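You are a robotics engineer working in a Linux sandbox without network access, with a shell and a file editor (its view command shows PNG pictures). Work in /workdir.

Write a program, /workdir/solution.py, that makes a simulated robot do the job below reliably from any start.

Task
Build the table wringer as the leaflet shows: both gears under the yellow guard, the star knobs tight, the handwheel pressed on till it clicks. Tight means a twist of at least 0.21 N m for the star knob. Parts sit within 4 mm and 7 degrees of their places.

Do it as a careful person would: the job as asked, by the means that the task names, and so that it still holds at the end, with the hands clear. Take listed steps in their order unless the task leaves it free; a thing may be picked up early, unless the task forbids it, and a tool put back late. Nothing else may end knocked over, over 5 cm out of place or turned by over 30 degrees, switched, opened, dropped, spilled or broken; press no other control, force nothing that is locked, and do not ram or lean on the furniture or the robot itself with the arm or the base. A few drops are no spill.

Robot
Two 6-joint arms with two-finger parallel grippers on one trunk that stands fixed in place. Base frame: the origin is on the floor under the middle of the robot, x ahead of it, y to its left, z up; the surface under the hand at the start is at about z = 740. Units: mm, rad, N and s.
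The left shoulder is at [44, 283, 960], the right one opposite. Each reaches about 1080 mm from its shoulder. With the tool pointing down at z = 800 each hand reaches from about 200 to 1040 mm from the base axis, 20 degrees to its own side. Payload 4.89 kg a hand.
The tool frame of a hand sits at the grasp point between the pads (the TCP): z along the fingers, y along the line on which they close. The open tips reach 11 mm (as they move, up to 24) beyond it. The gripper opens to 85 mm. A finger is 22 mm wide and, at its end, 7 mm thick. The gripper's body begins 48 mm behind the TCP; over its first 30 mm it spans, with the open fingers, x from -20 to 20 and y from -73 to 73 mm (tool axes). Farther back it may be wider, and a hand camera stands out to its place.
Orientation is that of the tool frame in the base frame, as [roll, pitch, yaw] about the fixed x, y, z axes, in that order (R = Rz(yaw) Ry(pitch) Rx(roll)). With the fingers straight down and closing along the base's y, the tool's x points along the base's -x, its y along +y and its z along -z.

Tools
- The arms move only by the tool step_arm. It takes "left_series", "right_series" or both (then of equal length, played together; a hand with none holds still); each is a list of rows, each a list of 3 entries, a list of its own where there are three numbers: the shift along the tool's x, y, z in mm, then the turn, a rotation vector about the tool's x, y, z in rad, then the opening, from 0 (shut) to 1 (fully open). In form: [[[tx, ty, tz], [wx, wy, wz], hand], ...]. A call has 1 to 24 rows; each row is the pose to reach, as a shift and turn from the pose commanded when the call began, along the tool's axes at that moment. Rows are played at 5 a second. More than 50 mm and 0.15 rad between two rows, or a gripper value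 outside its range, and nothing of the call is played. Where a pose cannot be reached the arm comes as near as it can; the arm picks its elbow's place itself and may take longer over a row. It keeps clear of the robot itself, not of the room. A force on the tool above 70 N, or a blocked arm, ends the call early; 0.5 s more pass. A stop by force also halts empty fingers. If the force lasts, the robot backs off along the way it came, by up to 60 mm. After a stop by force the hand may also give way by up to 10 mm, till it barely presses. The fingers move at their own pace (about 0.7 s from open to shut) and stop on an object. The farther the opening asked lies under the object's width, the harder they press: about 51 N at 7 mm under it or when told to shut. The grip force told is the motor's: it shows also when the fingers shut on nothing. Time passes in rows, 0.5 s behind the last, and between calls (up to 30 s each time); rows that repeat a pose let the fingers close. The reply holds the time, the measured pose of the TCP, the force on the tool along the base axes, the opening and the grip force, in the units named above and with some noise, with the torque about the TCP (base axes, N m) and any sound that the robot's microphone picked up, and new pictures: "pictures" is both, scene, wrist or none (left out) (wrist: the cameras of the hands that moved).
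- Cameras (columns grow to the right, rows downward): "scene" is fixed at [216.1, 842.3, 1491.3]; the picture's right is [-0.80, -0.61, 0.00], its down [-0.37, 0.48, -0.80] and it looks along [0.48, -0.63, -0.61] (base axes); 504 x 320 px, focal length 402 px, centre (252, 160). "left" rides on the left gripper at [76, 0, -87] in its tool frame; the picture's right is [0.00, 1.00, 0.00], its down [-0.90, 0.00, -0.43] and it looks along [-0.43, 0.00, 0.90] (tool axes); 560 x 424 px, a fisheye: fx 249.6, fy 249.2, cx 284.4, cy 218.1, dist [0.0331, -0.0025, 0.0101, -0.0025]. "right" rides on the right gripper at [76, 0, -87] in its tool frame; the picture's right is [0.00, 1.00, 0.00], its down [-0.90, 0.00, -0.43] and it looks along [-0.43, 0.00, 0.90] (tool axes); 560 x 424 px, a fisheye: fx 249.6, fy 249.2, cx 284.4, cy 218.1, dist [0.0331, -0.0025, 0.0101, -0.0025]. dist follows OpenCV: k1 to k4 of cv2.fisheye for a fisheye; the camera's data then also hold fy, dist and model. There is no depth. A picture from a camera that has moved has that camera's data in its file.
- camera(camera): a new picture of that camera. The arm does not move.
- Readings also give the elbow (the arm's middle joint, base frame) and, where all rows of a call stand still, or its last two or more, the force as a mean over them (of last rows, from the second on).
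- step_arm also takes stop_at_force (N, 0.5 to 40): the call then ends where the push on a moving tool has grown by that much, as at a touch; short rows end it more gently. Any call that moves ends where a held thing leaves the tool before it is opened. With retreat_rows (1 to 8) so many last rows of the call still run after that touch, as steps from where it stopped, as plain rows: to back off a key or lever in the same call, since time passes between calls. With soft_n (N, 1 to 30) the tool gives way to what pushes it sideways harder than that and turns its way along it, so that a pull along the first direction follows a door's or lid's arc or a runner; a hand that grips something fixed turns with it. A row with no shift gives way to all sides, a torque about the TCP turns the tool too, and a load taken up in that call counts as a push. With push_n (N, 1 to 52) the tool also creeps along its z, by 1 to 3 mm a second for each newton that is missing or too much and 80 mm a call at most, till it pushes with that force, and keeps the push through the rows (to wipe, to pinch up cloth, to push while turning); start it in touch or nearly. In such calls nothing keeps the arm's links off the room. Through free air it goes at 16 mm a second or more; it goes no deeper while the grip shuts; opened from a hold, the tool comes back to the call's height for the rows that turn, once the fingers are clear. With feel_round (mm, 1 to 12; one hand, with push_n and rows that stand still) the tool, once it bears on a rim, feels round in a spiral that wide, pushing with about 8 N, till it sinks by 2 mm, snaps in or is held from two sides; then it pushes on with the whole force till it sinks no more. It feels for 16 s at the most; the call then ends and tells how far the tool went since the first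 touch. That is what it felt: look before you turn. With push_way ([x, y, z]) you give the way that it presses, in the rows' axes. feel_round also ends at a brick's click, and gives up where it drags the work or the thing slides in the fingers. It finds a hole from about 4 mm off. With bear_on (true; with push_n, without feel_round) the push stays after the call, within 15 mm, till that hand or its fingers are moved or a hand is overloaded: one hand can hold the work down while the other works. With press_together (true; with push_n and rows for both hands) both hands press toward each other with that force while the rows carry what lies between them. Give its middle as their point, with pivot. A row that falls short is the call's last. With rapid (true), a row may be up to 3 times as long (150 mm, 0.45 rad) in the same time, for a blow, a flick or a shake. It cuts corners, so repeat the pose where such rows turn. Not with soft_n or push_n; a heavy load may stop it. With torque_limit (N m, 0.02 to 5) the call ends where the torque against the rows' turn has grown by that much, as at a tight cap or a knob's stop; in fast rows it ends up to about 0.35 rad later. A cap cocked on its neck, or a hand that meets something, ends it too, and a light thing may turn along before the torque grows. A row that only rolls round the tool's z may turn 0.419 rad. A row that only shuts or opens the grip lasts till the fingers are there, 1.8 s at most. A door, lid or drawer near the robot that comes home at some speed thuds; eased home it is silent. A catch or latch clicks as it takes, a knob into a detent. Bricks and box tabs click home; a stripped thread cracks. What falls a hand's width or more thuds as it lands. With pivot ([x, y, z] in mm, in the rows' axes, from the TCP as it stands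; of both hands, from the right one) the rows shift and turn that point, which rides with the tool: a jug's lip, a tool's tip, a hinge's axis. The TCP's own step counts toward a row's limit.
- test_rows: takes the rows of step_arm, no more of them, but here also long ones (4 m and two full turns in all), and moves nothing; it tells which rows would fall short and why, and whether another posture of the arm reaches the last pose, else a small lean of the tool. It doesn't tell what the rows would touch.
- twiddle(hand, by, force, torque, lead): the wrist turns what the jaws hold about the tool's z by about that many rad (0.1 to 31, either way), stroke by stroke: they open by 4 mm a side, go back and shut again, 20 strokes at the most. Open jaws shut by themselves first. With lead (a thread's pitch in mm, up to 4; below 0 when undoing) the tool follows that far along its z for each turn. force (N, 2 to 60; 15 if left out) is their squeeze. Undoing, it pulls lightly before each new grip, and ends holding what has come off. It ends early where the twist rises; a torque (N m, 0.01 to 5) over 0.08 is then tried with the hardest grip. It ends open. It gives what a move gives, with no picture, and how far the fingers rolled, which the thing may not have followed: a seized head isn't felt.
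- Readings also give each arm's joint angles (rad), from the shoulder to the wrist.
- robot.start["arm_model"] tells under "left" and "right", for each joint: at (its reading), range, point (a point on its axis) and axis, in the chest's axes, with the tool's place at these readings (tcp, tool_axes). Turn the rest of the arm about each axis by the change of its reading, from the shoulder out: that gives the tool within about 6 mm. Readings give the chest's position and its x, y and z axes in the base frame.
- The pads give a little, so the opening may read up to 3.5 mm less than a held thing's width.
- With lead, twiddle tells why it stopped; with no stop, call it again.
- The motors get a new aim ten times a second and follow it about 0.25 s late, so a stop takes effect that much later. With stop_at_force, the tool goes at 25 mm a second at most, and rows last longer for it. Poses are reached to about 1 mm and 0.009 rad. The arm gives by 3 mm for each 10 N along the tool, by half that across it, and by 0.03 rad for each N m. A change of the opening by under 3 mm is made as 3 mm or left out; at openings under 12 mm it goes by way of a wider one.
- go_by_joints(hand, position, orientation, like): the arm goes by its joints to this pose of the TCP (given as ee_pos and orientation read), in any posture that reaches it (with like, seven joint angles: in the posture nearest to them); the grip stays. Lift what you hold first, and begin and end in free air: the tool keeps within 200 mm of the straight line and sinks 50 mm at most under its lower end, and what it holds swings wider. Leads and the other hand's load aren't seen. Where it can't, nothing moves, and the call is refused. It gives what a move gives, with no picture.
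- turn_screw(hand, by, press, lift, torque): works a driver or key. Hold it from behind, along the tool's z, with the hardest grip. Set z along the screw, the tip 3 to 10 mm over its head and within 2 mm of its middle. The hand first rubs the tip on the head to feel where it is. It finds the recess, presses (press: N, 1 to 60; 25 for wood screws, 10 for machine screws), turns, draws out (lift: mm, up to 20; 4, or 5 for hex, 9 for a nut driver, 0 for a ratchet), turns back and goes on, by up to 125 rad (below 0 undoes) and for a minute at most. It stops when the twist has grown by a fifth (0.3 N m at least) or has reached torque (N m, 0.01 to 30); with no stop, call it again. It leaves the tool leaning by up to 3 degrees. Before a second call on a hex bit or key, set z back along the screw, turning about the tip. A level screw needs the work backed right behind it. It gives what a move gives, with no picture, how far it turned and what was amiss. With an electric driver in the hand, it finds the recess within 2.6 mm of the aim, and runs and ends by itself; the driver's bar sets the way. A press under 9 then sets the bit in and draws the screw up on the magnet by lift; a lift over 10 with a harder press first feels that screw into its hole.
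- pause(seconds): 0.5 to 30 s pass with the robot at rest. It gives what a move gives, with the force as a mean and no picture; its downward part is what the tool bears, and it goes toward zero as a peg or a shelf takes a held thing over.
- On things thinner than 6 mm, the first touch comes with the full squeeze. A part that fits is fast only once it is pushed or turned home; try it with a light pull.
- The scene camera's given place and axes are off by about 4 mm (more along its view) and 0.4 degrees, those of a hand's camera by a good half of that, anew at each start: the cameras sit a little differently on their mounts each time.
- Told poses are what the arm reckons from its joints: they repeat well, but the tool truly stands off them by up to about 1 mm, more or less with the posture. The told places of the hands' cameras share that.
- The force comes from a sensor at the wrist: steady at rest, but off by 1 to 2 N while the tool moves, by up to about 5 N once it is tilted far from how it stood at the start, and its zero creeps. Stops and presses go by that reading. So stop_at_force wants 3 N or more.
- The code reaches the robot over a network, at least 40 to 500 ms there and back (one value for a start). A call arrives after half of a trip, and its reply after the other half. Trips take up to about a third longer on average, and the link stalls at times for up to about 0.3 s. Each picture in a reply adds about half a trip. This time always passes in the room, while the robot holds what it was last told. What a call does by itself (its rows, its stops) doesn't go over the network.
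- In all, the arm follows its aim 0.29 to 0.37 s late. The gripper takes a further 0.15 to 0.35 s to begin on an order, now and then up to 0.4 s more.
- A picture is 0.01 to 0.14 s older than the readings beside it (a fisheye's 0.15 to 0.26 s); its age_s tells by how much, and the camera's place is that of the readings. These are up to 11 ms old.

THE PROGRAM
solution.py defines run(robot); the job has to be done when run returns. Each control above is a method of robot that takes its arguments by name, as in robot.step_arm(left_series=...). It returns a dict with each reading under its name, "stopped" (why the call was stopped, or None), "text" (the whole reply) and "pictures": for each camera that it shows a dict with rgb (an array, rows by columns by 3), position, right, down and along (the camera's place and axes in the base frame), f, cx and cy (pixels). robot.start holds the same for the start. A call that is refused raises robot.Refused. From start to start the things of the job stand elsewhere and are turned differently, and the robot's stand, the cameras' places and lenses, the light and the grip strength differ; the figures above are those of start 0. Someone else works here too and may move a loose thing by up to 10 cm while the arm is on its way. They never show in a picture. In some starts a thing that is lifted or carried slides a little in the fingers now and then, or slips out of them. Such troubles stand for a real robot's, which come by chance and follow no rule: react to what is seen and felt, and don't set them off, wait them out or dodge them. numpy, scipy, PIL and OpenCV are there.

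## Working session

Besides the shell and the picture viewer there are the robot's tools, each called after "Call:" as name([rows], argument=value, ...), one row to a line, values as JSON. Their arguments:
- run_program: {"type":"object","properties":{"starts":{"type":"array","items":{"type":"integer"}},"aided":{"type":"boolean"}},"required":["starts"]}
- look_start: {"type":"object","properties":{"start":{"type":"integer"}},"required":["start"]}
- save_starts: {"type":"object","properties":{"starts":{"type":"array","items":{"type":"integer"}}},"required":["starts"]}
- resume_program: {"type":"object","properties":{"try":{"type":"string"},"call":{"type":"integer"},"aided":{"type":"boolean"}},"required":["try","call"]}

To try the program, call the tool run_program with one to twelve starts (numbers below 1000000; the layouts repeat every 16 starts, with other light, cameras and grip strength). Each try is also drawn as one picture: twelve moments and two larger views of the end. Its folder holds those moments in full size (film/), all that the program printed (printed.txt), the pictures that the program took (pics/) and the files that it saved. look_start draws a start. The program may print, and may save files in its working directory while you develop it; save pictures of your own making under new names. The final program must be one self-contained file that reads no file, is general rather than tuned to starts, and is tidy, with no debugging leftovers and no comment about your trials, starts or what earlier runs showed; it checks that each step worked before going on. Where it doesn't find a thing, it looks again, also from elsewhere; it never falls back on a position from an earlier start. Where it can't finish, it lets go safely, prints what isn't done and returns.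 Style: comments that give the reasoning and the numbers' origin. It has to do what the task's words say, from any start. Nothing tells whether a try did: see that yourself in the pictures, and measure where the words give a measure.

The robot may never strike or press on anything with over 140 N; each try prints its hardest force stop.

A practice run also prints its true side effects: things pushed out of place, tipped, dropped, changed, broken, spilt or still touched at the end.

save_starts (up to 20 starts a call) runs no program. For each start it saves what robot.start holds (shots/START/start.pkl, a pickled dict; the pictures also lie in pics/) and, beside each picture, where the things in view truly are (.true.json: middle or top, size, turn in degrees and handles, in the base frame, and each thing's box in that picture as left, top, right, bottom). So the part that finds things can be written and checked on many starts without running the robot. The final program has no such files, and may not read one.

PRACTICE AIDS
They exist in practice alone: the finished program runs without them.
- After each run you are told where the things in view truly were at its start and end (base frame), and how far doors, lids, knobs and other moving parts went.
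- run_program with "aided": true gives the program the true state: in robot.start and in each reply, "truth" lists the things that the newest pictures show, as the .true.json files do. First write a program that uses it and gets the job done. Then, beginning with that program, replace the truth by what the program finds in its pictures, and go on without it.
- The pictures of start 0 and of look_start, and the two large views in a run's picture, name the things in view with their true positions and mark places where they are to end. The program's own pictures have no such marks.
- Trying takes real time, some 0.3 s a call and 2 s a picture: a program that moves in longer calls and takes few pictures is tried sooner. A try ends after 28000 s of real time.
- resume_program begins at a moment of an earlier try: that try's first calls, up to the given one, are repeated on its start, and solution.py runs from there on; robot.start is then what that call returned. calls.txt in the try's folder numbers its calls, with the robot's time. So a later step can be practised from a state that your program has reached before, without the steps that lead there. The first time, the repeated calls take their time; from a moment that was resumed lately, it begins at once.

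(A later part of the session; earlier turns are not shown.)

```bash
cd /workdir/dev; ls; wc -l src/*.py; cat build.sh; cat src/10_base.py src/20_shapes.py src/30_hand.py
```

```text
build.sh
dbg.py
e1.py
e10.py
e2.py
e3.py
e4.py
e5.py
e6.py
e7.py
e8.py
e9.py
eng.py
fr.pkl
geo.py
lay.py
lib.py
mock.py
models.py
pf.py
sheet.py
show.py
show2.py
src
src_old
t1.py
t10.py
t11.py
t12.py
t13.py
t14.py
t15.py
t16.py
t17.py
t18.py
t19.py
t2.py
t20.py
t21.py
t3.py
t4.py
t5.py
t6.py
t7.py
t8.py
t9.py
trace.txt
views.txt
views_survey13.txt
vw.py
wheels.pkl
xlib.py
   88 src/10_base.py
  206 src/20_shapes.py
   43 src/30_hand.py
  211 src/40_view.py
  157 src/50_arm.py
  117 src/60_parts.py
   70 src/65_search.py
  176 src/70_room.py
  171 src/75_bench.py
   86 src/80_handling.py
  467 src/85_build.py
 1792 total
#!/bin/bash
# usage: build.sh [extra files...]  -> /workdir/solution.py and dev/lib.py
cd /workdir/dev; cat src/*.py > lib.py; cat src/*.py "$@" > ../solution.py; python -m py_compile ../solution.py && wc -l ../solution.py
"""Builds the table wringer in the order of its leaflet.

Every part has a small solid model.  The hand cameras find a part by its colour
and then fit the model's edges to the picture; the same models keep the arms
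clear of things when grips and paths are chosen.  Lengths are mm, angles rad,
poses 4 x 4 matrices in the base frame.
"""
import collections
import functools
import itertools

import cv2
import numpy as np
from scipy.spatial.transform import Rotation

TABLE = 740.0  # height of the table top, from the robot's description
X, Y, Z = np.eye(3)
DEG = np.pi / 180


class Trouble(Exception):
    """A step did not work; it may be tried again."""


# ---------------------------------------------------------------- poses

def shift(*way):
    """A pure shift, given as one vector or as three numbers."""
    pose = np.eye(4)
    pose[:3, 3] = np.ravel(way)
    return pose


def turn(vector):
    """A pure turn, given as a rotation vector."""
    pose = np.eye(4)
    pose[:3, :3] = cv2.Rodrigues(np.array(vector, float))[0]
    return pose


def inv(pose):
    return np.linalg.inv(pose)


def carry(pose, points):
    """Points given in the frame of a pose, in the frame round it."""
    return points @ pose[:3, :3].T + pose[:3, 3]


def twist(pose):
    """A pose as six numbers: its shift and its rotation vector."""
    return np.r_[pose[:3, 3], Rotation.from_matrix(pose[:3, :3]).as_rotvec()]


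def untwist(six):
    return shift(six[:3]) @ turn(six[3:])


def about(point, pose):
    """The motion `pose`, with its turn taken about a point."""
    return shift(point) @ pose @ shift(-np.asarray(point))


def on_table(x, y, yaw, height=0.0):
    return shift(x, y, TABLE + height) @ turn(yaw * Z)


def yaw_of(pose):
    return np.arctan2(pose[1, 0], pose[0, 0])


def norm(vectors):
    return np.linalg.norm(vectors, axis=-1)


def unit(vector):
    return np.asarray(vector) / norm(vector)


def between(start, end, step=20.0, angle=0.1, count=None):
    """Poses along the straight way from one pose to another, the first left out."""
    way = twist(inv(start) @ end)
    count = count or int(max(1, np.ceil(norm(way[:3]) / step), np.ceil(norm(way[3:]) / angle)))
    return np.array([start @ untwist(way * (i + 1) / count) for i in range(count)])


DOWN = turn(np.pi * Y)  # the tool pointing down, its camera toward the robot


# ---------------------------------------------------------------- solid models

class Prism:
    """An outline drawn out along an axis.

    A solid one must be convex; it hides what lies behind it and is an obstacle.
    The others only add lines to look for: all edges ("lines") or those of one
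    end ("low", "high"), as for the mouth of a hole.
    """

    def __init__(self, outline, low, high, axis="z", role="solid"):
        outline = np.array(outline, float)
        after = np.roll(outline, -1, 0)
        if np.sum(outline[:, 0] * after[:, 1] - outline[:, 1] * after[:, 0]) < 0:
            outline = outline[::-1]
        n = len(outline)
        corners = np.vstack([np.c_[outline, np.full(n, end)] for end in (low, high)])
        sides = np.roll(outline, -1, 0) - outline
        normals = np.c_[sides[:, 1], -sides[:, 0], np.zeros(n)] / norm(sides)[:, None]
        self.offsets = np.r_[np.sum(normals * corners[:n], 1), -low, high]
        order = [0, 1, 2] if axis == "z" else [2, 0, 1]
        self.corners = corners[:, order]
        self.normals = np.vstack([normals, -Z, Z])[:, order]
        self.role = role
        self.edges = []  # two corners and the two faces that meet there
        for i in range(n):
            j = (i + 1) % n
            if role == "low":
                self.edges.append((i, j, n, n))
            elif role == "high":
                self.edges.append((n + i, n + j, n + 1, n + 1))
            else:
                self.edges += [(i, j, i, n), (n + i, n + j, i, n + 1), (j, n + j, i, j)]


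def box(xs, ys, zs):
    return Prism([(xs[0], ys[0]), (xs[1], ys[0]), (xs[1], ys[1]), (xs[0], ys[1])], *zs)


def span(half, middle=0.0):
    return middle - half, middle + half


def rod(radius, ends, at=(0, 0), axis="z", role="solid"):
    n = 16 if radius < 7 else 32
    angles = np.arange(n) * 2 * np.pi / n
    return Prism(np.c_[np.cos(angles), np.sin(angles)] * radius + at, *ends, axis, role)


class Shape:
    """A set of prisms, with points along the edges that a camera can see."""

    def __init__(self, prisms, step=2.0):
        self.solids = [p for p in prisms if p.role == "solid"]
        self.boxes = np.array([(p.corners.min(0), p.corners.max(0)) for p in self.solids])
        self.low, self.high = self.boxes[:, 0].min(0), self.boxes[:, 1].max(0)
        self.middle, self.size = (self.low + self.high) / 2, self.high - self.low
        rows = []
        for prism in prisms:
            for i, j, a, b in prism.edges:
                way = prism.corners[j] - prism.corners[i]
                count = max(1, round(norm(way) / step))
                rows += [(prism.corners[i] + way * (k + 0.5) / count, way / norm(way),
                          prism.normals[a], prism.normals[b],
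                          [prism.role != "solid"] * 3) for k in range(count)]
        points, along, first, second, drawn = np.array(rows, float).transpose(1, 0, 2)
        crease = (np.sum(first * second, 1) < 0.85) | np.all(first == second, 1)
        # Where prisms join, an edge lies buried (solid all round it) or in a flat face (half).
        across = np.cross(along, first)
        solid = sum(self.holds(points + 0.3 * (np.cos(a) * first + np.sin(a) * across)).astype(int)
                    for a in (np.arange(8) + 0.5) * np.pi / 4)
        real = (drawn[:, 0] > 0) | ((solid < 8) & ~(crease & (solid == 4)))
        self.points, self.along, self.first, self.second, self.crease = (
            a[real] for a in (points, along, first, second, crease))

    def holds(self, points):
        return np.any([np.all(points @ p.normals.T < p.offsets, 1) for p in self.solids], 0)

    def hides(self, points, eye):
        """Which of the sight lines from the eye to the points pass through a solid."""
        hidden = np.zeros(len(points), bool)
        for prism in self.solids:
            inner = prism.offsets - 0.15  # so that a solid does not hide its own surface
            a, b = points @ prism.normals.T - inner, prism.normals @ eye - inner
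            cut = a / np.where(a == b, 1e-9, a - b)
            enters = np.where((a > 0) & (b <= 0), cut, 0).max(1)
            leaves = np.where((a <= 0) & (b > 0), cut, 1).min(1)
            hidden |= ~np.any((a > 0) & (b > 0), 1) & (enters < leaves)
        return hidden

    def outline(self, eye):
        """Indices of the edge points seen from the eye: creases and the rims of round faces."""
        sight = eye - self.points
        a, b = np.sum(sight * self.first, 1) > 0, np.sum(sight * self.second, 1) > 0
        seen = np.flatnonzero(np.where(self.crease, a | b, a != b))
        return seen[~self.hides(self.points[seen], eye)]

    def balls(self):
        """Balls (x, y, z, radius) that together cover the shape's bounding box."""
        counts = np.ceil(self.size / 20).astype(int)
        cell = self.size / counts
        middles = self.low + (np.array(list(np.ndindex(*counts))) + 0.5) * cell
        return np.c_[middles, np.full(len(middles), norm(cell) / 2)]


# The sizes below were measured on the parts by fitting such models to close pictures.
# The frame's origin is on the table midway between the posts; +x is the handwheel's end.
BOTH = (-1, 1)
POST_X, STUD_Y, POST_TOP, STUD_TOP = 115.0, 21.4, 150.0, 175.0
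LEG_X, LEG_Y, LEG_TOP = 80.0, 63.0, 74.0
BASE_TOP, SILL = 14.0, 36.0


def frame_shape():
    prisms = [box((-164.5, 134.5), span(79.3), (0, BASE_TOP)),
              box((-157.5, -154.1), span(31.3), (BASE_TOP, 45.4))]  # the pocket's end wall
    for s in BOTH:
        x = s * POST_X
        prisms += [box(span(6.8, x), span(13.2), (BASE_TOP, SILL)),
                   box((-154.1, -122.3), span(1.7, s * 29.6), (BASE_TOP, 45.4))]
        for t in BOTH:
            threaded = s != t
            prisms += [box(span(6.8, x), span(7.8, t * 21), (BASE_TOP, POST_TOP - 0.5)),
                       rod(3, (POST_TOP - 0.5, STUD_TOP if threaded else 165.5), (x, t * STUD_Y)),
                       Prism([(t * 28.8, BASE_TOP), (t * 54.7, BASE_TOP), (t * 28.8, 59)],
                             *span(3.9, x), "x"),  # gusset
                       rod(6.4, (BASE_TOP, LEG_TOP), (s * LEG_X, t * LEG_Y)),
                       rod(2.45, (LEG_TOP, 85), (s * LEG_X, t * LEG_Y))]
    return Shape(prisms)


def bronze_shape():
    prisms = [box(span(8), span(12.3), (0, 12)), box(span(7), span(12.3), (12, 16))]
    for s in BOTH:
        prisms += [box(span(2, s * 10), span(17.7), (0, 12)),
                   Prism([(s * 12.3, 16), (s * 6, 16), (s * 12.3, 20)], *span(7), "x")]
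    return Shape(prisms, 1.0)


def black_shape():
    prisms = [box(span(8), span(12.4), (6, 19)), rod(3.9, (19, 28.5))]
    for s in BOTH:
        prisms += [box(span(2, s * 10), span(17.7), (8, 19)),
                   Prism([(s * 12.4, 6), (s * 6, 6), (s * 12.4, 0)], *span(7), "x")]
    return Shape(prisms, 1.0)


def spring_shape():
    return Shape([rod(8.5, (0, 19.5)), rod(4.5, (0, 19.5), role="high")], 1.0)


def knob_shape():
    """Six lobes over a boss."""
    angles = np.arange(48) * np.pi / 24
    radii = 15.3 + 1.6 * np.cos(6 * angles)
    core = rod(13.5, (6.5, 18.6))
    core.edges = []
    return Shape([Prism(np.c_[np.cos(angles), np.sin(angles)] * radii[:, None], 6.5, 18.7, role="lines"),
                  core, rod(7.5, (0, 6.5)), rod(3.2, (0, 18.7), role="high")], 1.0)


def roller_shape(shaft):
    """Along x, about its axis: body, collars, journals, neck, gear, and the wheel's shaft."""
    steps = [(18, span(100)), (14.3, span(107.3)), (12.4, span(122)), (4.5, (-133.5, -122)),
             (17.4, (-145, -133.5))] + [(7.5, (122, 133)), (4.3, (133, 150))] * shaft
    return Shape([rod(radius, ends, axis="x") for radius, ends in steps])


def guard_shape():
    """Open below and toward +x."""
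    return Shape([box((-12, -10), span(26), (0, 87)), box(span(12), span(26), (87, 89))]
                 + [box((-10, 12), span(1, s * 25), (0, 87)) for s in BOTH])


def pan_shape():
    return Shape([box(span(95), span(28), (0, 1.5))]
                 + [box(span(95), span(0.75, s * 27.25), (1.5, 16)) for s in BOTH]
                 + [box(span(0.75, s * 94.25), span(26.5), (1.5, 16)) for s in BOTH])


def plate_shape(length, width, height, holes):
    return Shape([box(span(length / 2), span(width / 2), (0, height))]
                 + [rod(3.5, (0, height), at, role=end) for at in holes for end in ("low", "high")])


def wheel_shape():
    """About its axis x; the hub stands out toward -x, the handle toward +x."""
    disc = rod(44, span(6.6), axis="x")
    disc.edges = []
    return Shape([rod(44.4, span(6.7), axis="x", role="lines"), disc,
                  rod(35, span(6.7), axis="x", role="low"),
                  rod(35, span(6.7), axis="x", role="high"),
                  rod(12.5, (-14.9, 6.4), axis="x"),
                  rod(5.8, (-14.9, 6.4), axis="x", role="low"),
                  rod(6.5, (6.6, 41), (36, -2), axis="x")])


# The stands: two ribbed rails under the rollers, two battens under the boards, a grooved block.
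ROLLER_REST = Shape([box(span(9.5, s * 69), span(55.7), (0, 13.5)) for s in BOTH]
                    + [box(span(59.5), span(11.5), (0, 4))])
BOARD_REST = Shape([box(span(7, s * 62), span(80), (0, 12)) for s in BOTH]
                   + [box(span(55), span(6), (0, 8))])
WHEEL_REST = Shape([box(span(28), span(50), (0, 24))])


# ---------------------------------------------------------------- the hand's own shape

FULL_OPENING = 85.0
CAMERA_AT = np.array([76.0, 0.0, -87.0])  # in the tool frame, from the robot's description


def tip_reach(opening):
    """How far the tips stand beyond the TCP: the pads swing on 57 mm links (11 to 24 mm)."""
    return np.sqrt(57.15 ** 2 - (opening / 2 - 5.1) ** 2) - 32.4


def finger_links(opening):
    """The links of the +y finger: both ends (y, z), half thickness and half width along x.

    Measured in pictures that one hand took of the other.
    """
    y, z = opening / 2, tip_reach(opening)
    openings = [0, 24, 60, 85]
    outer = (np.interp(opening, openings, [55, 60, 63, 65]),
             np.interp(opening, openings, [-63, -71, -80, -87]))
    return [((y + 6.3, z - 6.3), (y + 6.3, z - 38), 6.3, 11),
            ((y + 7.5, z - 45), (13, -78), 7, 19.5),
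            ((y + 7.5, z - 45), (y + 25, z - 50), 7, 14),
            ((y + 25, z - 50), outer, 7.5, 14),
            (outer, (33, -85), 8, 8)]


@functools.lru_cache(None)
def hand_balls(opening):
    """Balls (x, y, z, radius) in the tool frame that cover fingers, body and camera."""
    balls = []
    for a, b, radius, width in finger_links(opening):
        count = int(norm(np.subtract(a, b)) / 13) + 2
        for (y, z), s, t in itertools.product(np.linspace(a, b, count), BOTH, BOTH):
            balls.append((s * (width - radius), t * y, z, radius))
    for s, t in itertools.product(BOTH, BOTH):
        balls += [(s * 9, t * 11, -59, 11), (s * 7, t * 28, -84, 14),  # palm
                  (s * 16, t * 16, -116, 17), (-45, s * 6, -101 + t * 9, 13)]  # body, clamp
    balls += [(80, s * 6, -101, 20) for s in BOTH] + [(52, 0, -118, 13)]  # camera on its arm
    balls += [(0, 0, z, 41) for z in range(-140, -280, -27)]
    return np.unique(np.array(balls, float), axis=0)
```

```bash
cd /workdir/dev; cat src/40_view.py src/50_arm.py src/60_parts.py
```

```text
# ---------------------------------------------------------------- pictures

# Ranges of hue (degrees), saturation and brightness, as the parts look beside the grey table.
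COLOURS = {"green": ((95, 180), (0.15, 1), (0, 1.3)),
           "blue": ((195, 230), (0.4, 1), (0.2, 3)),
           "red": ((-20, 18), (0.4, 1), (0.15, 3)),
           "bronze": ((20, 55), (0.45, 1), (0.2, 3)),
           "yellow": ((39, 60), (0.55, 1), (0.45, 3)),
           "wood": ((20, 45), (0.33, 0.72), (0.55, 3)),
           "cream": ((20, 100), (0.045, 0.25), (0.95, 3)),
           "black": ((-60, 300), (0, 1), (0, 0.65))}


class View:
    """One picture of a hand's fisheye camera, with what is needed to measure in it."""

    def __init__(self, picture, arm):
        self.arm, self.rgb = arm, np.asarray(picture["rgb"])
        self.told = np.eye(4)
        u, _, v = np.linalg.svd(np.array([picture[k] for k in ("right", "down", "along")]).T)
        self.told[:3, :3], self.told[:3, 3] = u @ v, picture["position"]
        self.tool, self.opening = arm.pose, arm.opening
        self.focal = np.array([picture["f"], picture["fy"]])
        self.centre = np.array([picture["cx"], picture["cy"]])
        self.bend = np.r_[np.array(picture["dist"])[::-1], 1]
        self.smooth = cv2.GaussianBlur(self.rgb.astype(np.float32), (0, 0), 0.7)

    @property
    def pose(self):
        return self.told @ self.arm.mount

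    @property
    def eye(self):
        return self.pose[:3, 3]

    def pixels(self, points):
        seen = carry(inv(self.pose), points)
        off = norm(seen[..., :2]) + 1e-9
        angle = np.minimum(np.arctan2(off, seen[..., 2]), 1.5)  # the lens ends well before
        bent = angle * np.polyval(self.bend, angle ** 2)
        return self.centre + self.focal * seen[..., :2] * (bent / off)[..., None]

    def clear(self):
        """Mask of the pixels that show the room: inside the lens circle and off the fingers."""
        mask = np.zeros(self.rgb.shape[:2], np.uint8)
        cv2.circle(mask, tuple(self.centre.astype(int).tolist()), int(self.focal[0] * 1.1), 1, -1)
        mask[:4] = mask[-4:] = mask[:, :4] = mask[:, -4:] = 0
        palm = ((0, -60), (0, -90), 14, 20)
        for (a, b, radius, width), s in itertools.product(
                finger_links(self.opening) + [palm, ((15, -62), (30, -90), 13, 20)], BOTH):
            ends = np.linspace(a, b, 4)
            for pair in zip(ends, ends[1:]):
                corners = np.array([(i * width, s * (y + j * radius), z + k * radius)
                                    for y, z in pair for i in BOTH for j in BOTH for k in BOTH])
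                hull = cv2.convexHull(self.pixels(carry(self.tool, corners)).astype(np.int32))
                cv2.fillConvexPoly(mask, hull, 0)
        return cv2.erode(mask, np.ones((5, 5), np.uint8)).astype(np.float32)

    def shows(self, points):
        return sample(self.clear, self.pixels(points)) > 0.99

    def tones(self):
        """Hue, saturation and brightness of each pixel, taking the table round it as white."""
        def terms(pixels):  # lamps and lens shade the table smoothly
            u, v = np.moveaxis((pixels - self.centre) / self.focal, -1, 0)
            return np.stack([np.ones_like(u), u, v, u * u, u * v, v * v], -1)
        ground = ground_grid(TABLE, 15.0)[7:-7, 12:-12].reshape(-1, 3)
        pixels = self.pixels(ground[self.shows(ground)])
        logs = np.log(sample(self.smooth, pixels) + 1)
        white = np.median(logs, 0)
        for share in (60, 70, 70):  # most of what lies there is bare table
            miss = norm(logs - white)
            bare = miss <= np.percentile(miss, share)
            factors = np.linalg.lstsq(terms(pixels[bare]), logs[bare], rcond=None)[0]
            white = terms(pixels) @ factors
        everywhere = np.indices(self.rgb.shape[1::-1]).T
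        white = np.exp(np.clip(terms(everywhere) @ factors, white.min(0), white.max(0)))
        tones = cv2.cvtColor((self.smooth / white).astype(np.float32), cv2.COLOR_RGB2HSV)
        tones[..., 0] = (tones[..., 0] + 60) % 360 - 60  # so that red is one range
        return tones

    def coloured(self, colour):
        """Mask of the pixels of a colour.  Steel mirrors the table; its rims show as thin lines."""
        if colour == "steel":
            bright, patch = np.log(self.tones[..., 2] + 0.05), np.ones((5, 5), np.uint8)
            lines = (cv2.morphologyEx(bright, cv2.MORPH_CLOSE, patch)
                     - cv2.morphologyEx(bright, cv2.MORPH_OPEN, patch))
            return (cv2.blur(lines, (3, 3)) > 0.07) & (self.tones[..., 1] < 0.25)
        low, high = np.array(COLOURS[colour]).T
        return np.all((self.tones >= low) & (self.tones <= high), 2)

    def covered(self, things):
        """Mask of the pixels that known things take up."""
        mask = np.zeros(self.rgb.shape[:2], np.uint8)
        for thing in things:
            for prism in thing.shape.solids:
                corners = carry(thing.pose, prism.corners)
                # The lens bends long edges, so points along them go into the hull too.
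                points = [np.linspace(corners, np.roll(corners, k, 0), 5) for k in (1, len(corners) // 2)]
                hull = cv2.convexHull(self.pixels(np.reshape(points, (-1, 3))).round().astype(np.int32))
                cv2.fillConvexPoly(mask, hull, 1)
        return cv2.dilate(mask, np.ones((5, 5), np.uint8)) > 0

    def edges_near(self, pixels, normals, reach):
        """Offset along each normal of the likeliest edge within reach, and its contrast."""
        steps = np.arange(-reach - 1, reach + 1.01, 0.5)
        lines = pixels[:, None] + steps[None, :, None] * normals[:, None]
        aside = (normals[:, ::-1] * [1, -1])[:, None]
        colours = sum(sample(self.smooth, lines + k * aside, cv2.INTER_CUBIC) for k in (-1, 0, 1))
        change = (colours[:, 2:] - colours[:, :-2]) / 3
        grey = change.mean(2, keepdims=True)
        # A change of hue counts more than one of brightness, which shadows make too.
        contrast = np.sqrt(grey[..., 0] ** 2 + 3 * np.sum((change - grey) ** 2, 2))
        before, at, after = contrast[:, :-2], contrast[:, 1:-1], contrast[:, 2:]
        steps = steps[2:-2]
        merit = (np.sqrt(np.minimum(at, 40)) * np.exp(-0.85 * (steps / reach) ** 2)
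                 * ((at >= after) & (at > before)))
        best = np.arange(len(pixels)), merit.argmax(1)
        before, at, after = before[best], at[best], after[best]
        fine = np.clip((before - after) / np.minimum(before - 2 * at + after, -1e-6), -1, 1)
        return steps[best[1]] + fine / 4, at * (merit[best] > 0)


def ground_grid(height, step):
    """Points on a level plane over the part of the table that the arms can reach."""
    x, y = np.meshgrid(np.arange(540, 1160, step), np.arange(-780, 780, step), indexing="ij")
    return np.dstack([x, y, np.full(x.shape, height)])


def sample(image, pixels, how=cv2.INTER_LINEAR):
    """The image's values at an array of pixel places; zero outside it."""
    if not pixels.size:
        return np.zeros(pixels.shape[:-1] + image.shape[2:], np.float32)
    places = pixels.reshape(len(pixels), -1, 2).astype(np.float32)
    return cv2.remap(image, places, None, how).reshape(pixels.shape[:-1] + image.shape[2:])


def visible_edges(shape, pose, view, screens):
    """Indices of a shape's edge points that a view shows; screens are things that may hide them."""
    seen = shape.outline(carry(inv(pose), view.eye))
    points = carry(pose, shape.points[seen])
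    keep = view.shows(points) & (points[:, 2] > TABLE + 0.5)  # shadows blur a foot's edge
    for thing in screens:
        back = inv(thing.pose)
        keep[keep] = ~thing.shape.hides(carry(back, points[keep]), carry(back, view.eye))
    return seen[keep]


def edge_offsets(shape, pose, view, seen, reach):
    """For edge points: place, pixels to the picture's edge, weight, and pixels per mm of shift."""
    points = carry(pose, shape.points[seen])
    pixels = view.pixels(points)
    slopes = (view.pixels(points[:, None] + 0.1 * np.eye(3)) - pixels[:, None]) / 0.1
    along = np.einsum("ni,nij->nj", shape.along[seen] @ pose[:3, :3].T, slopes)
    length = norm(along) + 1e-9
    normals = along[:, ::-1] * [1, -1] / length[:, None]
    offsets, contrast = view.edges_near(pixels, normals, reach)
    # Faint edges count less, and so do points that crowd into the same pixel.
    share = np.minimum(1, length)
    return (points, offsets, share, np.clip((contrast - 2) / 15, 0, 1),
            np.einsum("nij,nj->ni", slopes, normals))


def fit(shape, pose, views, doubt, reaches=(6, 4, 2.5, 1.5), screens=(), axes=None, mount=False):
    """Moves a shape till its edges lie on those of the pictures.

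    `doubt` is how far off the pose may be: three shifts and three turns, along and about
    `axes` (else the base's axes through the shape).  With `mount`, the place of the
    camera on the hand is fitted too.  Gives the pose and the share of edges found.
    """
    if axes is None:
        axes = shift(carry(pose, shape.middle))
    mount_doubt = [2.5] * 3 + [0.005] * 3  # from the robot's description
    scale = np.r_[doubt, mount_doubt] if mount else np.array(doubt, float)
    moved, found = np.zeros(len(scale)), 0.0
    if mount:
        moved[6:] = twist(views[0].arm.mount) / scale[6:]
    start = inv(axes) @ pose
    for number, reach in enumerate(reaches):
        if number % 2 == 0:
            seen = [visible_edges(shape, pose, view, screens) for view in views]
        rows = []
        for view, indices in zip(views, seen):
            if len(indices) < 5:
                continue
            points, offsets, share, weight, pull = edge_offsets(shape, pose, view, indices, reach)
            columns = []
            for frame, sign in [(axes, 1), (view.pose, -1)][:1 + mount]:
                local = sign * pull @ frame[:3, :3]
                columns += [local, np.cross(carry(inv(frame), points), local)]
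            rows.append(np.column_stack([offsets, share, weight] + columns))
        if not rows:
            return pose, 0.0
        rows = np.vstack(rows)
        offsets, share, weight, slopes = rows[:, 0], rows[:, 1], rows[:, 2], rows[:, 3:] * scale
        step = np.zeros(len(scale))
        for _ in range(8):  # least squares, with less and less say for edges that do not fit
            miss = offsets - slopes @ step
            weighted = slopes.T * (0.5 * share * weight / (1 + (4 * miss / reach) ** 2))
            step = np.linalg.solve(weighted @ slopes + np.eye(len(scale)),
                                   weighted @ offsets - moved)
        moved += step
        pose = axes @ untwist(moved[:6] * scale[:6]) @ start
        if mount:
            views[0].arm.mount = untwist(moved[6:] * scale[6:])
        found = np.average(np.sqrt(weight) * (np.abs(miss) < 1), weights=share + 1e-9)
    return pose, found


# ---------------------------------------------------------------- one arm

class Arm:
    """Readings, kinematics and plain moves of one arm."""

    def __init__(self, robot, side):
        self.robot, self.side = robot, side
        self.mount = np.eye(4)  # correction to the camera's told place
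        self.load, self.in_hand = None, None  # the part held, and its pose in the tool frame
        self.asked = FULL_OPENING  # the opening that goes with every row
        self.clicks = 0  # how many were heard during this arm's moves
        self.read(robot.start)
        model = robot.start["arm_model"][side]
        points, axes = np.array(model["point"]), np.array(model["axis"])
        self.ranges = np.delete(model["range"], 2, 0)  # the third joint is a fixed one
        self.foot = robot.start["chest position"] + points[0] @ robot.start["chest axes"]
        self.sense = np.sign(axes[0, 2])  # the two arms mirror each other
        flat = points - np.outer(points @ axes[1], axes[1])
        self.upper, self.fore = norm(flat[3] - flat[1]), norm(flat[4] - flat[3])
        self.wrist = (points[6] - points[5]) @ axes[5] * -self.sense
        self.hand = (model["tcp"] - points[5]) @ np.array(model["tool_axes"][2])
        self.aside = (points[6] - points[0]) @ axes[1]

    def read(self, reply):
        self.stopped = reply.get("stopped")
        self.clicks += any(sound in str(reply.get("heard")) for sound in ("snap", "click"))
        self.pose = shift(reply[self.side + "_ee_pos"])
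        self.pose[:3, :3] = Rotation.from_euler("xyz", reply[self.side + "_orientation"]).as_matrix()
        self.force = np.array(reply[self.side + "_contact_force"])
        self.moment = np.array(reply[self.side + "_moment"])
        self.opening = float(np.clip(reply[self.side + "_opening"], 0, FULL_OPENING))
        self.squeeze = reply[self.side + "_gripper_force"]
        if self.load:
            self.load.pose = self.pose @ self.in_hand

    # The shoulder turns an upright plane in which upper arm, forearm and the first wrist
    # link move; the hand stands off that plane by `aside`.  So the joints have a closed form.

    def joints(self, poses):
        """Joint angles for tool poses, elbow up; NaN where the arm cannot take a pose."""
        across, along = poses[..., :3, 0], poses[..., :3, 2]
        centre = poses[..., :3, 3] - self.hand * along - self.foot
        with np.errstate(invalid="ignore"):
            heading = (np.arctan2(centre[..., 1], centre[..., 0])
                       - np.arcsin(self.aside / norm(centre[..., :2])))
            ahead, left = plane_axes(heading)
            pitch = np.arctan2(-np.sum(along * ahead, -1), -along[..., 2])
            link = ahead * np.cos(pitch)[..., None] - Z * np.sin(pitch)[..., None]
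            end = centre - self.wrist * link
            out, up = np.sum(end * ahead, -1), end[..., 2]
            elbow = np.arccos((out ** 2 + up ** 2 - self.upper ** 2 - self.fore ** 2)
                              / (2 * self.upper * self.fore))
            lift = np.arctan2(out, up) - np.arctan2(self.fore * np.sin(elbow),
                                                    self.upper + self.fore * np.cos(elbow))
            lean = np.arcsin(np.sum(along * left, -1))
            roll = np.arctan2(np.sum(across * np.cross(link, along), -1), -np.sum(across * link, -1))
            joints = np.stack([self.sense * heading, lift, elbow, lift + elbow - pitch,
                               np.pi / 2 - self.sense * lean, self.sense * roll], -1)
            # A lean of 90 degrees lines up two wrist joints, where the arm cannot steer.
            good = (np.all((joints > self.ranges[:, 0] + 0.05) & (joints < self.ranges[:, 1] - 0.05), -1)
                    & (np.abs(lean) < 76 * DEG))
        return np.where(good[..., None], joints, np.nan)

    def skeleton(self, joints):
        """Tool poses for rows of joint angles, and balls that cover the forearm and wrist."""
        q = joints.T[..., None]
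        ahead, left = plane_axes(self.sense * joints[:, 0])
        pitch, lean, roll = q[1] + q[2] - q[3], self.sense * (np.pi / 2 - q[4]), self.sense * q[5]
        elbow = self.foot + self.upper * (np.sin(q[1]) * ahead + np.cos(q[1]) * Z)
        end = elbow + self.fore * (np.sin(q[1] + q[2]) * ahead + np.cos(q[1] + q[2]) * Z)
        link = ahead * np.cos(pitch) - Z * np.sin(pitch)
        along = (-Z * np.cos(pitch) - ahead * np.sin(pitch)) * np.cos(lean) + left * np.sin(lean)
        across = -link * np.cos(roll) + np.cross(link, along) * np.sin(roll)
        corner = end + self.aside * left
        centre = corner + self.wrist * link
        poses = np.tile(np.eye(4), (len(joints), 1, 1))
        poses[:, :3] = np.stack([across, np.cross(along, across), along,
                                 centre + self.hand * along], -1)
        outward = -np.sign(self.aside) * left
        middles = np.concatenate([np.linspace(elbow, end, 10), np.linspace(end + 22 * outward, corner, 5),
                                  np.linspace(corner - 22 * link, centre, 4)]).transpose(1, 0, 2)
        return poses, np.dstack([middles, np.full(middles.shape[:2], 46.0)])  # the links' radius

    def balls(self, joints, opening, loaded=False):
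        """Balls over arm and hand, and over what it holds if `loaded`, for rows of joint angles."""
        poses, links = self.skeleton(joints)
        riders = hand_balls(round(opening))
        if loaded and self.load:
            load = self.load.shape.balls
            riders = np.vstack([riders, np.c_[carry(self.in_hand, load[:, :3]), load[:, 3]]])
        middles = riders[:, :3] @ poses[:, :3, :3].transpose(0, 2, 1) + poses[:, None, :3, 3]
        radii = np.broadcast_to(riders[:, 3], middles.shape[:2])
        return np.concatenate([np.dstack([middles, radii]), links], 1)

    def strain(self, poses):
        """How awkward poses are for the arm: 0 is easy, 1 poor, infinity out of reach."""
        joints = self.joints(poses)
        elbow, lean, roll = joints[..., 2], joints[..., 4] - np.pi / 2, joints[..., 5]
        strain = (np.maximum(0, (0.7 - elbow) / 0.4) ** 2  # a straight elbow leaves no room to adjust
                  + np.maximum(0, np.abs(lean) / 0.5 - 1) ** 2 / 2 + (roll / np.pi) ** 4)
        return np.where((elbow > 0.25) & (np.abs(roll) < 2.85), strain, np.inf)

    def behind(self, tool):
        """From where the empty hand comes to a grip: 65 mm back along its fingers, if in reach."""
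        for distance in (65, 50, 35):
            pose = tool @ shift(-Z * distance)
            if self.joints(pose)[2] > 0.3:
                break
        return pose

    def rows(self, poses):
        """Rows for step_arm.  Counting them from the measured pose makes up for the arm's sag."""
        back = inv(self.pose)
        return [[six[:3].tolist(), six[3:].tolist(), self.asked / FULL_OPENING]
                for six in (twist(back @ pose) for pose in poses)]

    def play(self, poses, **options):
        """Runs through poses, a row each; says whether the last was reached."""
        return play_together([self], [poses], **options)

    def line(self, pose, step=20.0, **options):
        return self.play(between(self.pose, pose, step), **options)

    def push(self, way, force, rows=5, **options):
        """Presses along a direction in the room, following whatever gives."""
        self.play([self.pose] * rows, push_n=force, push_way=(way @ self.pose[:3, :3]).tolist(), **options)

    def grip(self, opening):
        self.asked = float(np.clip(opening, 0, FULL_OPENING))
        self.play([self.pose])

    def holds(self):
        """Whether something keeps the fingers from the opening asked."""
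        return self.opening > self.asked + 2.5 and self.squeeze > 10

    def look(self):
        return View(self.robot.camera(camera=self.side)["pictures"][self.side], self)


def play_together(arms, ways, **options):
    """Runs arms through equally many poses each; says whether the last was reached."""
    for first in range(0, len(ways[0]), 20):  # 20 rows stay under a half turn
        series = {arm.side + "_series": arm.rows(way[first:first + 20]) for arm, way in zip(arms, ways)}
        reply = arms[0].robot.step_arm(**series, **options)
        for arm in arms:
            arm.read(reply)
        if reply["stopped"] or any("out of reach" in key for key in reply):
            return False
    return True


def plane_axes(heading):
    """The level directions along and to the left of a heading."""
    cos, sin, zero = np.cos(heading), np.sin(heading), np.zeros_like(heading)
    return np.stack([cos, sin, zero], -1), np.stack([-sin, cos, zero], -1)


# ---------------------------------------------------------------- the parts

PLAY = 11.0  # by so much the fingers open beyond a part's width


class Grip:
    """A way to hold a part: the tool's pose in the part's frame, and what speaks against it."""

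    def __init__(self, pose, width, cost, fits, skew):
        self.pose, self.width, self.cost = pose, width, cost
        self.fits = fits  # whether the part can go into the frame like this
        self.skew = skew  # the closing pads turn the part on the table by this much
        self.opening = width + PLAY + 30 * abs(np.sin(skew))


def grips(closing, middle, width, floor, leans=range(-60, 61, 10), cost=0.0, fits=True, skew=0.0):
    """Grips from above on two parallel faces, leaning about the line on which the pads close.

    Such a lean leaves the pads flat on the faces, and adds up to 170 mm of reach.
    The tips go up to 11 mm past `middle`, but no corner of theirs below `floor`.
    """
    found = []
    for lean, side in itertools.product(np.array(leans) * DEG, BOTH):
        along = carry(turn(lean * closing), -Z)
        past = min(11, (middle[2] - floor - 11 * abs(np.sin(lean))) / np.cos(lean))
        pose = shift(middle + along * (past - tip_reach(width)))
        pose[:3, :3] = np.c_[np.cross(side * closing, along), side * closing, along]
        found.append(Grip(pose, width, cost + (lean / (45 * DEG)) ** 2, fits, skew))
    return found


def block_grips(height, floor):
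    """A block goes in held by its flanges; the other grips only fetch it from awkward places."""
    middle, steep = (0, 0, height), [s * lean for s in BOTH for lean in (35, 42, 48, 54)]
    found = grips(X, middle, 24, floor) + grips(Y, middle, 35.4, 2.5, cost=0.5, fits=False)
    for skew in (-25, -13, 13, 25):
        for closing, width in (X, 24), (Y, 35.4):
            found += grips(closing, middle, width, 2.5, steep, 1 + abs(skew) / 25, False, skew * DEG)
    return found


class Kind:
    """What all parts of one sort share."""

    def __init__(self, name, shape, colour, count, holds, level, order=1, axis=Z, rest=0.0, mark=None):
        self.name, self.shape, self.colour, self.count = name, shape, colour, count
        self.holds = holds
        self.level = level  # height over its origin of the outline that shows best from above
        self.rest = rest  # height of its origin over the table as it is laid out
        self.mark = mark  # a point and its colour, which tell one end from the other
        self.period = 2 * np.pi / (min(order, 6) if axis is Z else 1)  # of its look from above
        self.copies = np.array([turn(axis * 2 * np.pi * i / order) for i in range(order)])


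KNOB_WIDTH = 31.5  # as the fingers read it, however they meet the lobes
ROUND = 24  # a round part is tried in steps of 15 degrees
FRAME = Kind("frame", frame_shape(), "green", 1, [], 12)
BRONZE = Kind("bronze block", bronze_shape(), "bronze", 2, block_grips(7, 2.5), 11, 2)
PAN = Kind("drip pan", pan_shape(), "steel", 1,
           [grip for x in (0, -20, 20) for grip in grips(Y, (x, 0, 10), 56, 3, cost=abs(x) / 50)], 12, 2)
CREAM, BLUE = (Kind(colour + " roller", roller_shape(colour == "cream"), colour, 1,
                    grips(Y, (0, 0, 0), 36, -9, [0]), 0, ROUND, X, 25.5, ((-139, 0, 0), "bronze"))
               for colour in ("cream", "blue"))
BLACK = Kind("black block", black_shape(), "black", 2, block_grips(14, 8.5), 15, 2)
SPRING = Kind("spring", spring_shape(), "red", 2, grips(Y, (0, 0, 12), 17, 4), 12, ROUND)
GUARD = Kind("guard", guard_shape(), "yellow", 1,
             grips(Y, (-2, 0, 77), 52, 55)
             + [grip for y in (-17, 17) for grip in grips(X, (0, y, 75), 24, 55, cost=1, fits=False)],
             88, mark=((-11, 0, 8), "yellow"))
BAR = Kind("top bar", plate_shape(250.5, 57.5, 12, [(s * POST_X, t * STUD_Y) for s in BOTH for t in BOTH]),
           "green", 1,
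           [grip for x in (0, -20, 20) for grip in grips(Y, (x, 0, 7), 57.5, 2.5, cost=abs(x) / 25)], 10, 2)
KNOB = Kind("star knob", knob_shape(), "black", 2,  # the less the hand leans, the truer it feels the twist
            [grip for lean in range(-30, 31, 10) for grip in grips(Y, (0, 0, 12.5), KNOB_WIDTH, 4, [lean], abs(lean) / 20)]
            + grips(Y, (0, 0, 12.5), KNOB_WIDTH, 4, fits=False), 14, ROUND)
BOARD = Kind("feed board", plate_shape(200, 58, 8, [(s * LEG_X, 0) for s in BOTH]), "wood", 2,
             grips(Y, (0, 0, 4), 58, -0.5), 7, 2, rest=12.0)
WHEEL = Kind("handwheel", wheel_shape(), "red", 1, grips(X, (0, 0, 36), 13.4, 25, [0]), 0,
             rest=53.0, mark=((28, 36, -2), "black"))


class Thing:
    """Something that stands in the room."""

    def __init__(self, shape, pose):
        self.shape, self.pose = shape, pose

    @property
    def middle(self):
        return carry(self.pose, self.shape.middle)

    @property
    def balls(self):
        return np.c_[carry(self.pose, self.shape.balls[:, :3]), self.shape.balls[:, 3]]

    def gaps(self, balls):
        """Distance from each ball to the boxes round this thing's solids."""
        middles = carry(inv(self.pose), balls[..., :3])
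        gaps = box_distance(middles, self.shape.low, self.shape.high) - balls[..., 3]
        near = gaps < ROOMY
        boxes = self.shape.boxes
        gaps[near] = box_distance(middles[near][:, None], boxes[:, 0], boxes[:, 1]).min(1) - balls[near][:, 3]
        return gaps


class Part(Thing):
    def __init__(self, kind, pose):
        super().__init__(kind.shape, pose)
        self.kind = kind
        self.taken_from = pose  # where it last stood by itself
        self.seat = None  # its pose in the frame, once it is built in


def box_distance(points, low, high):
    return norm(np.maximum(0, np.maximum(low - points, points - high)))
```

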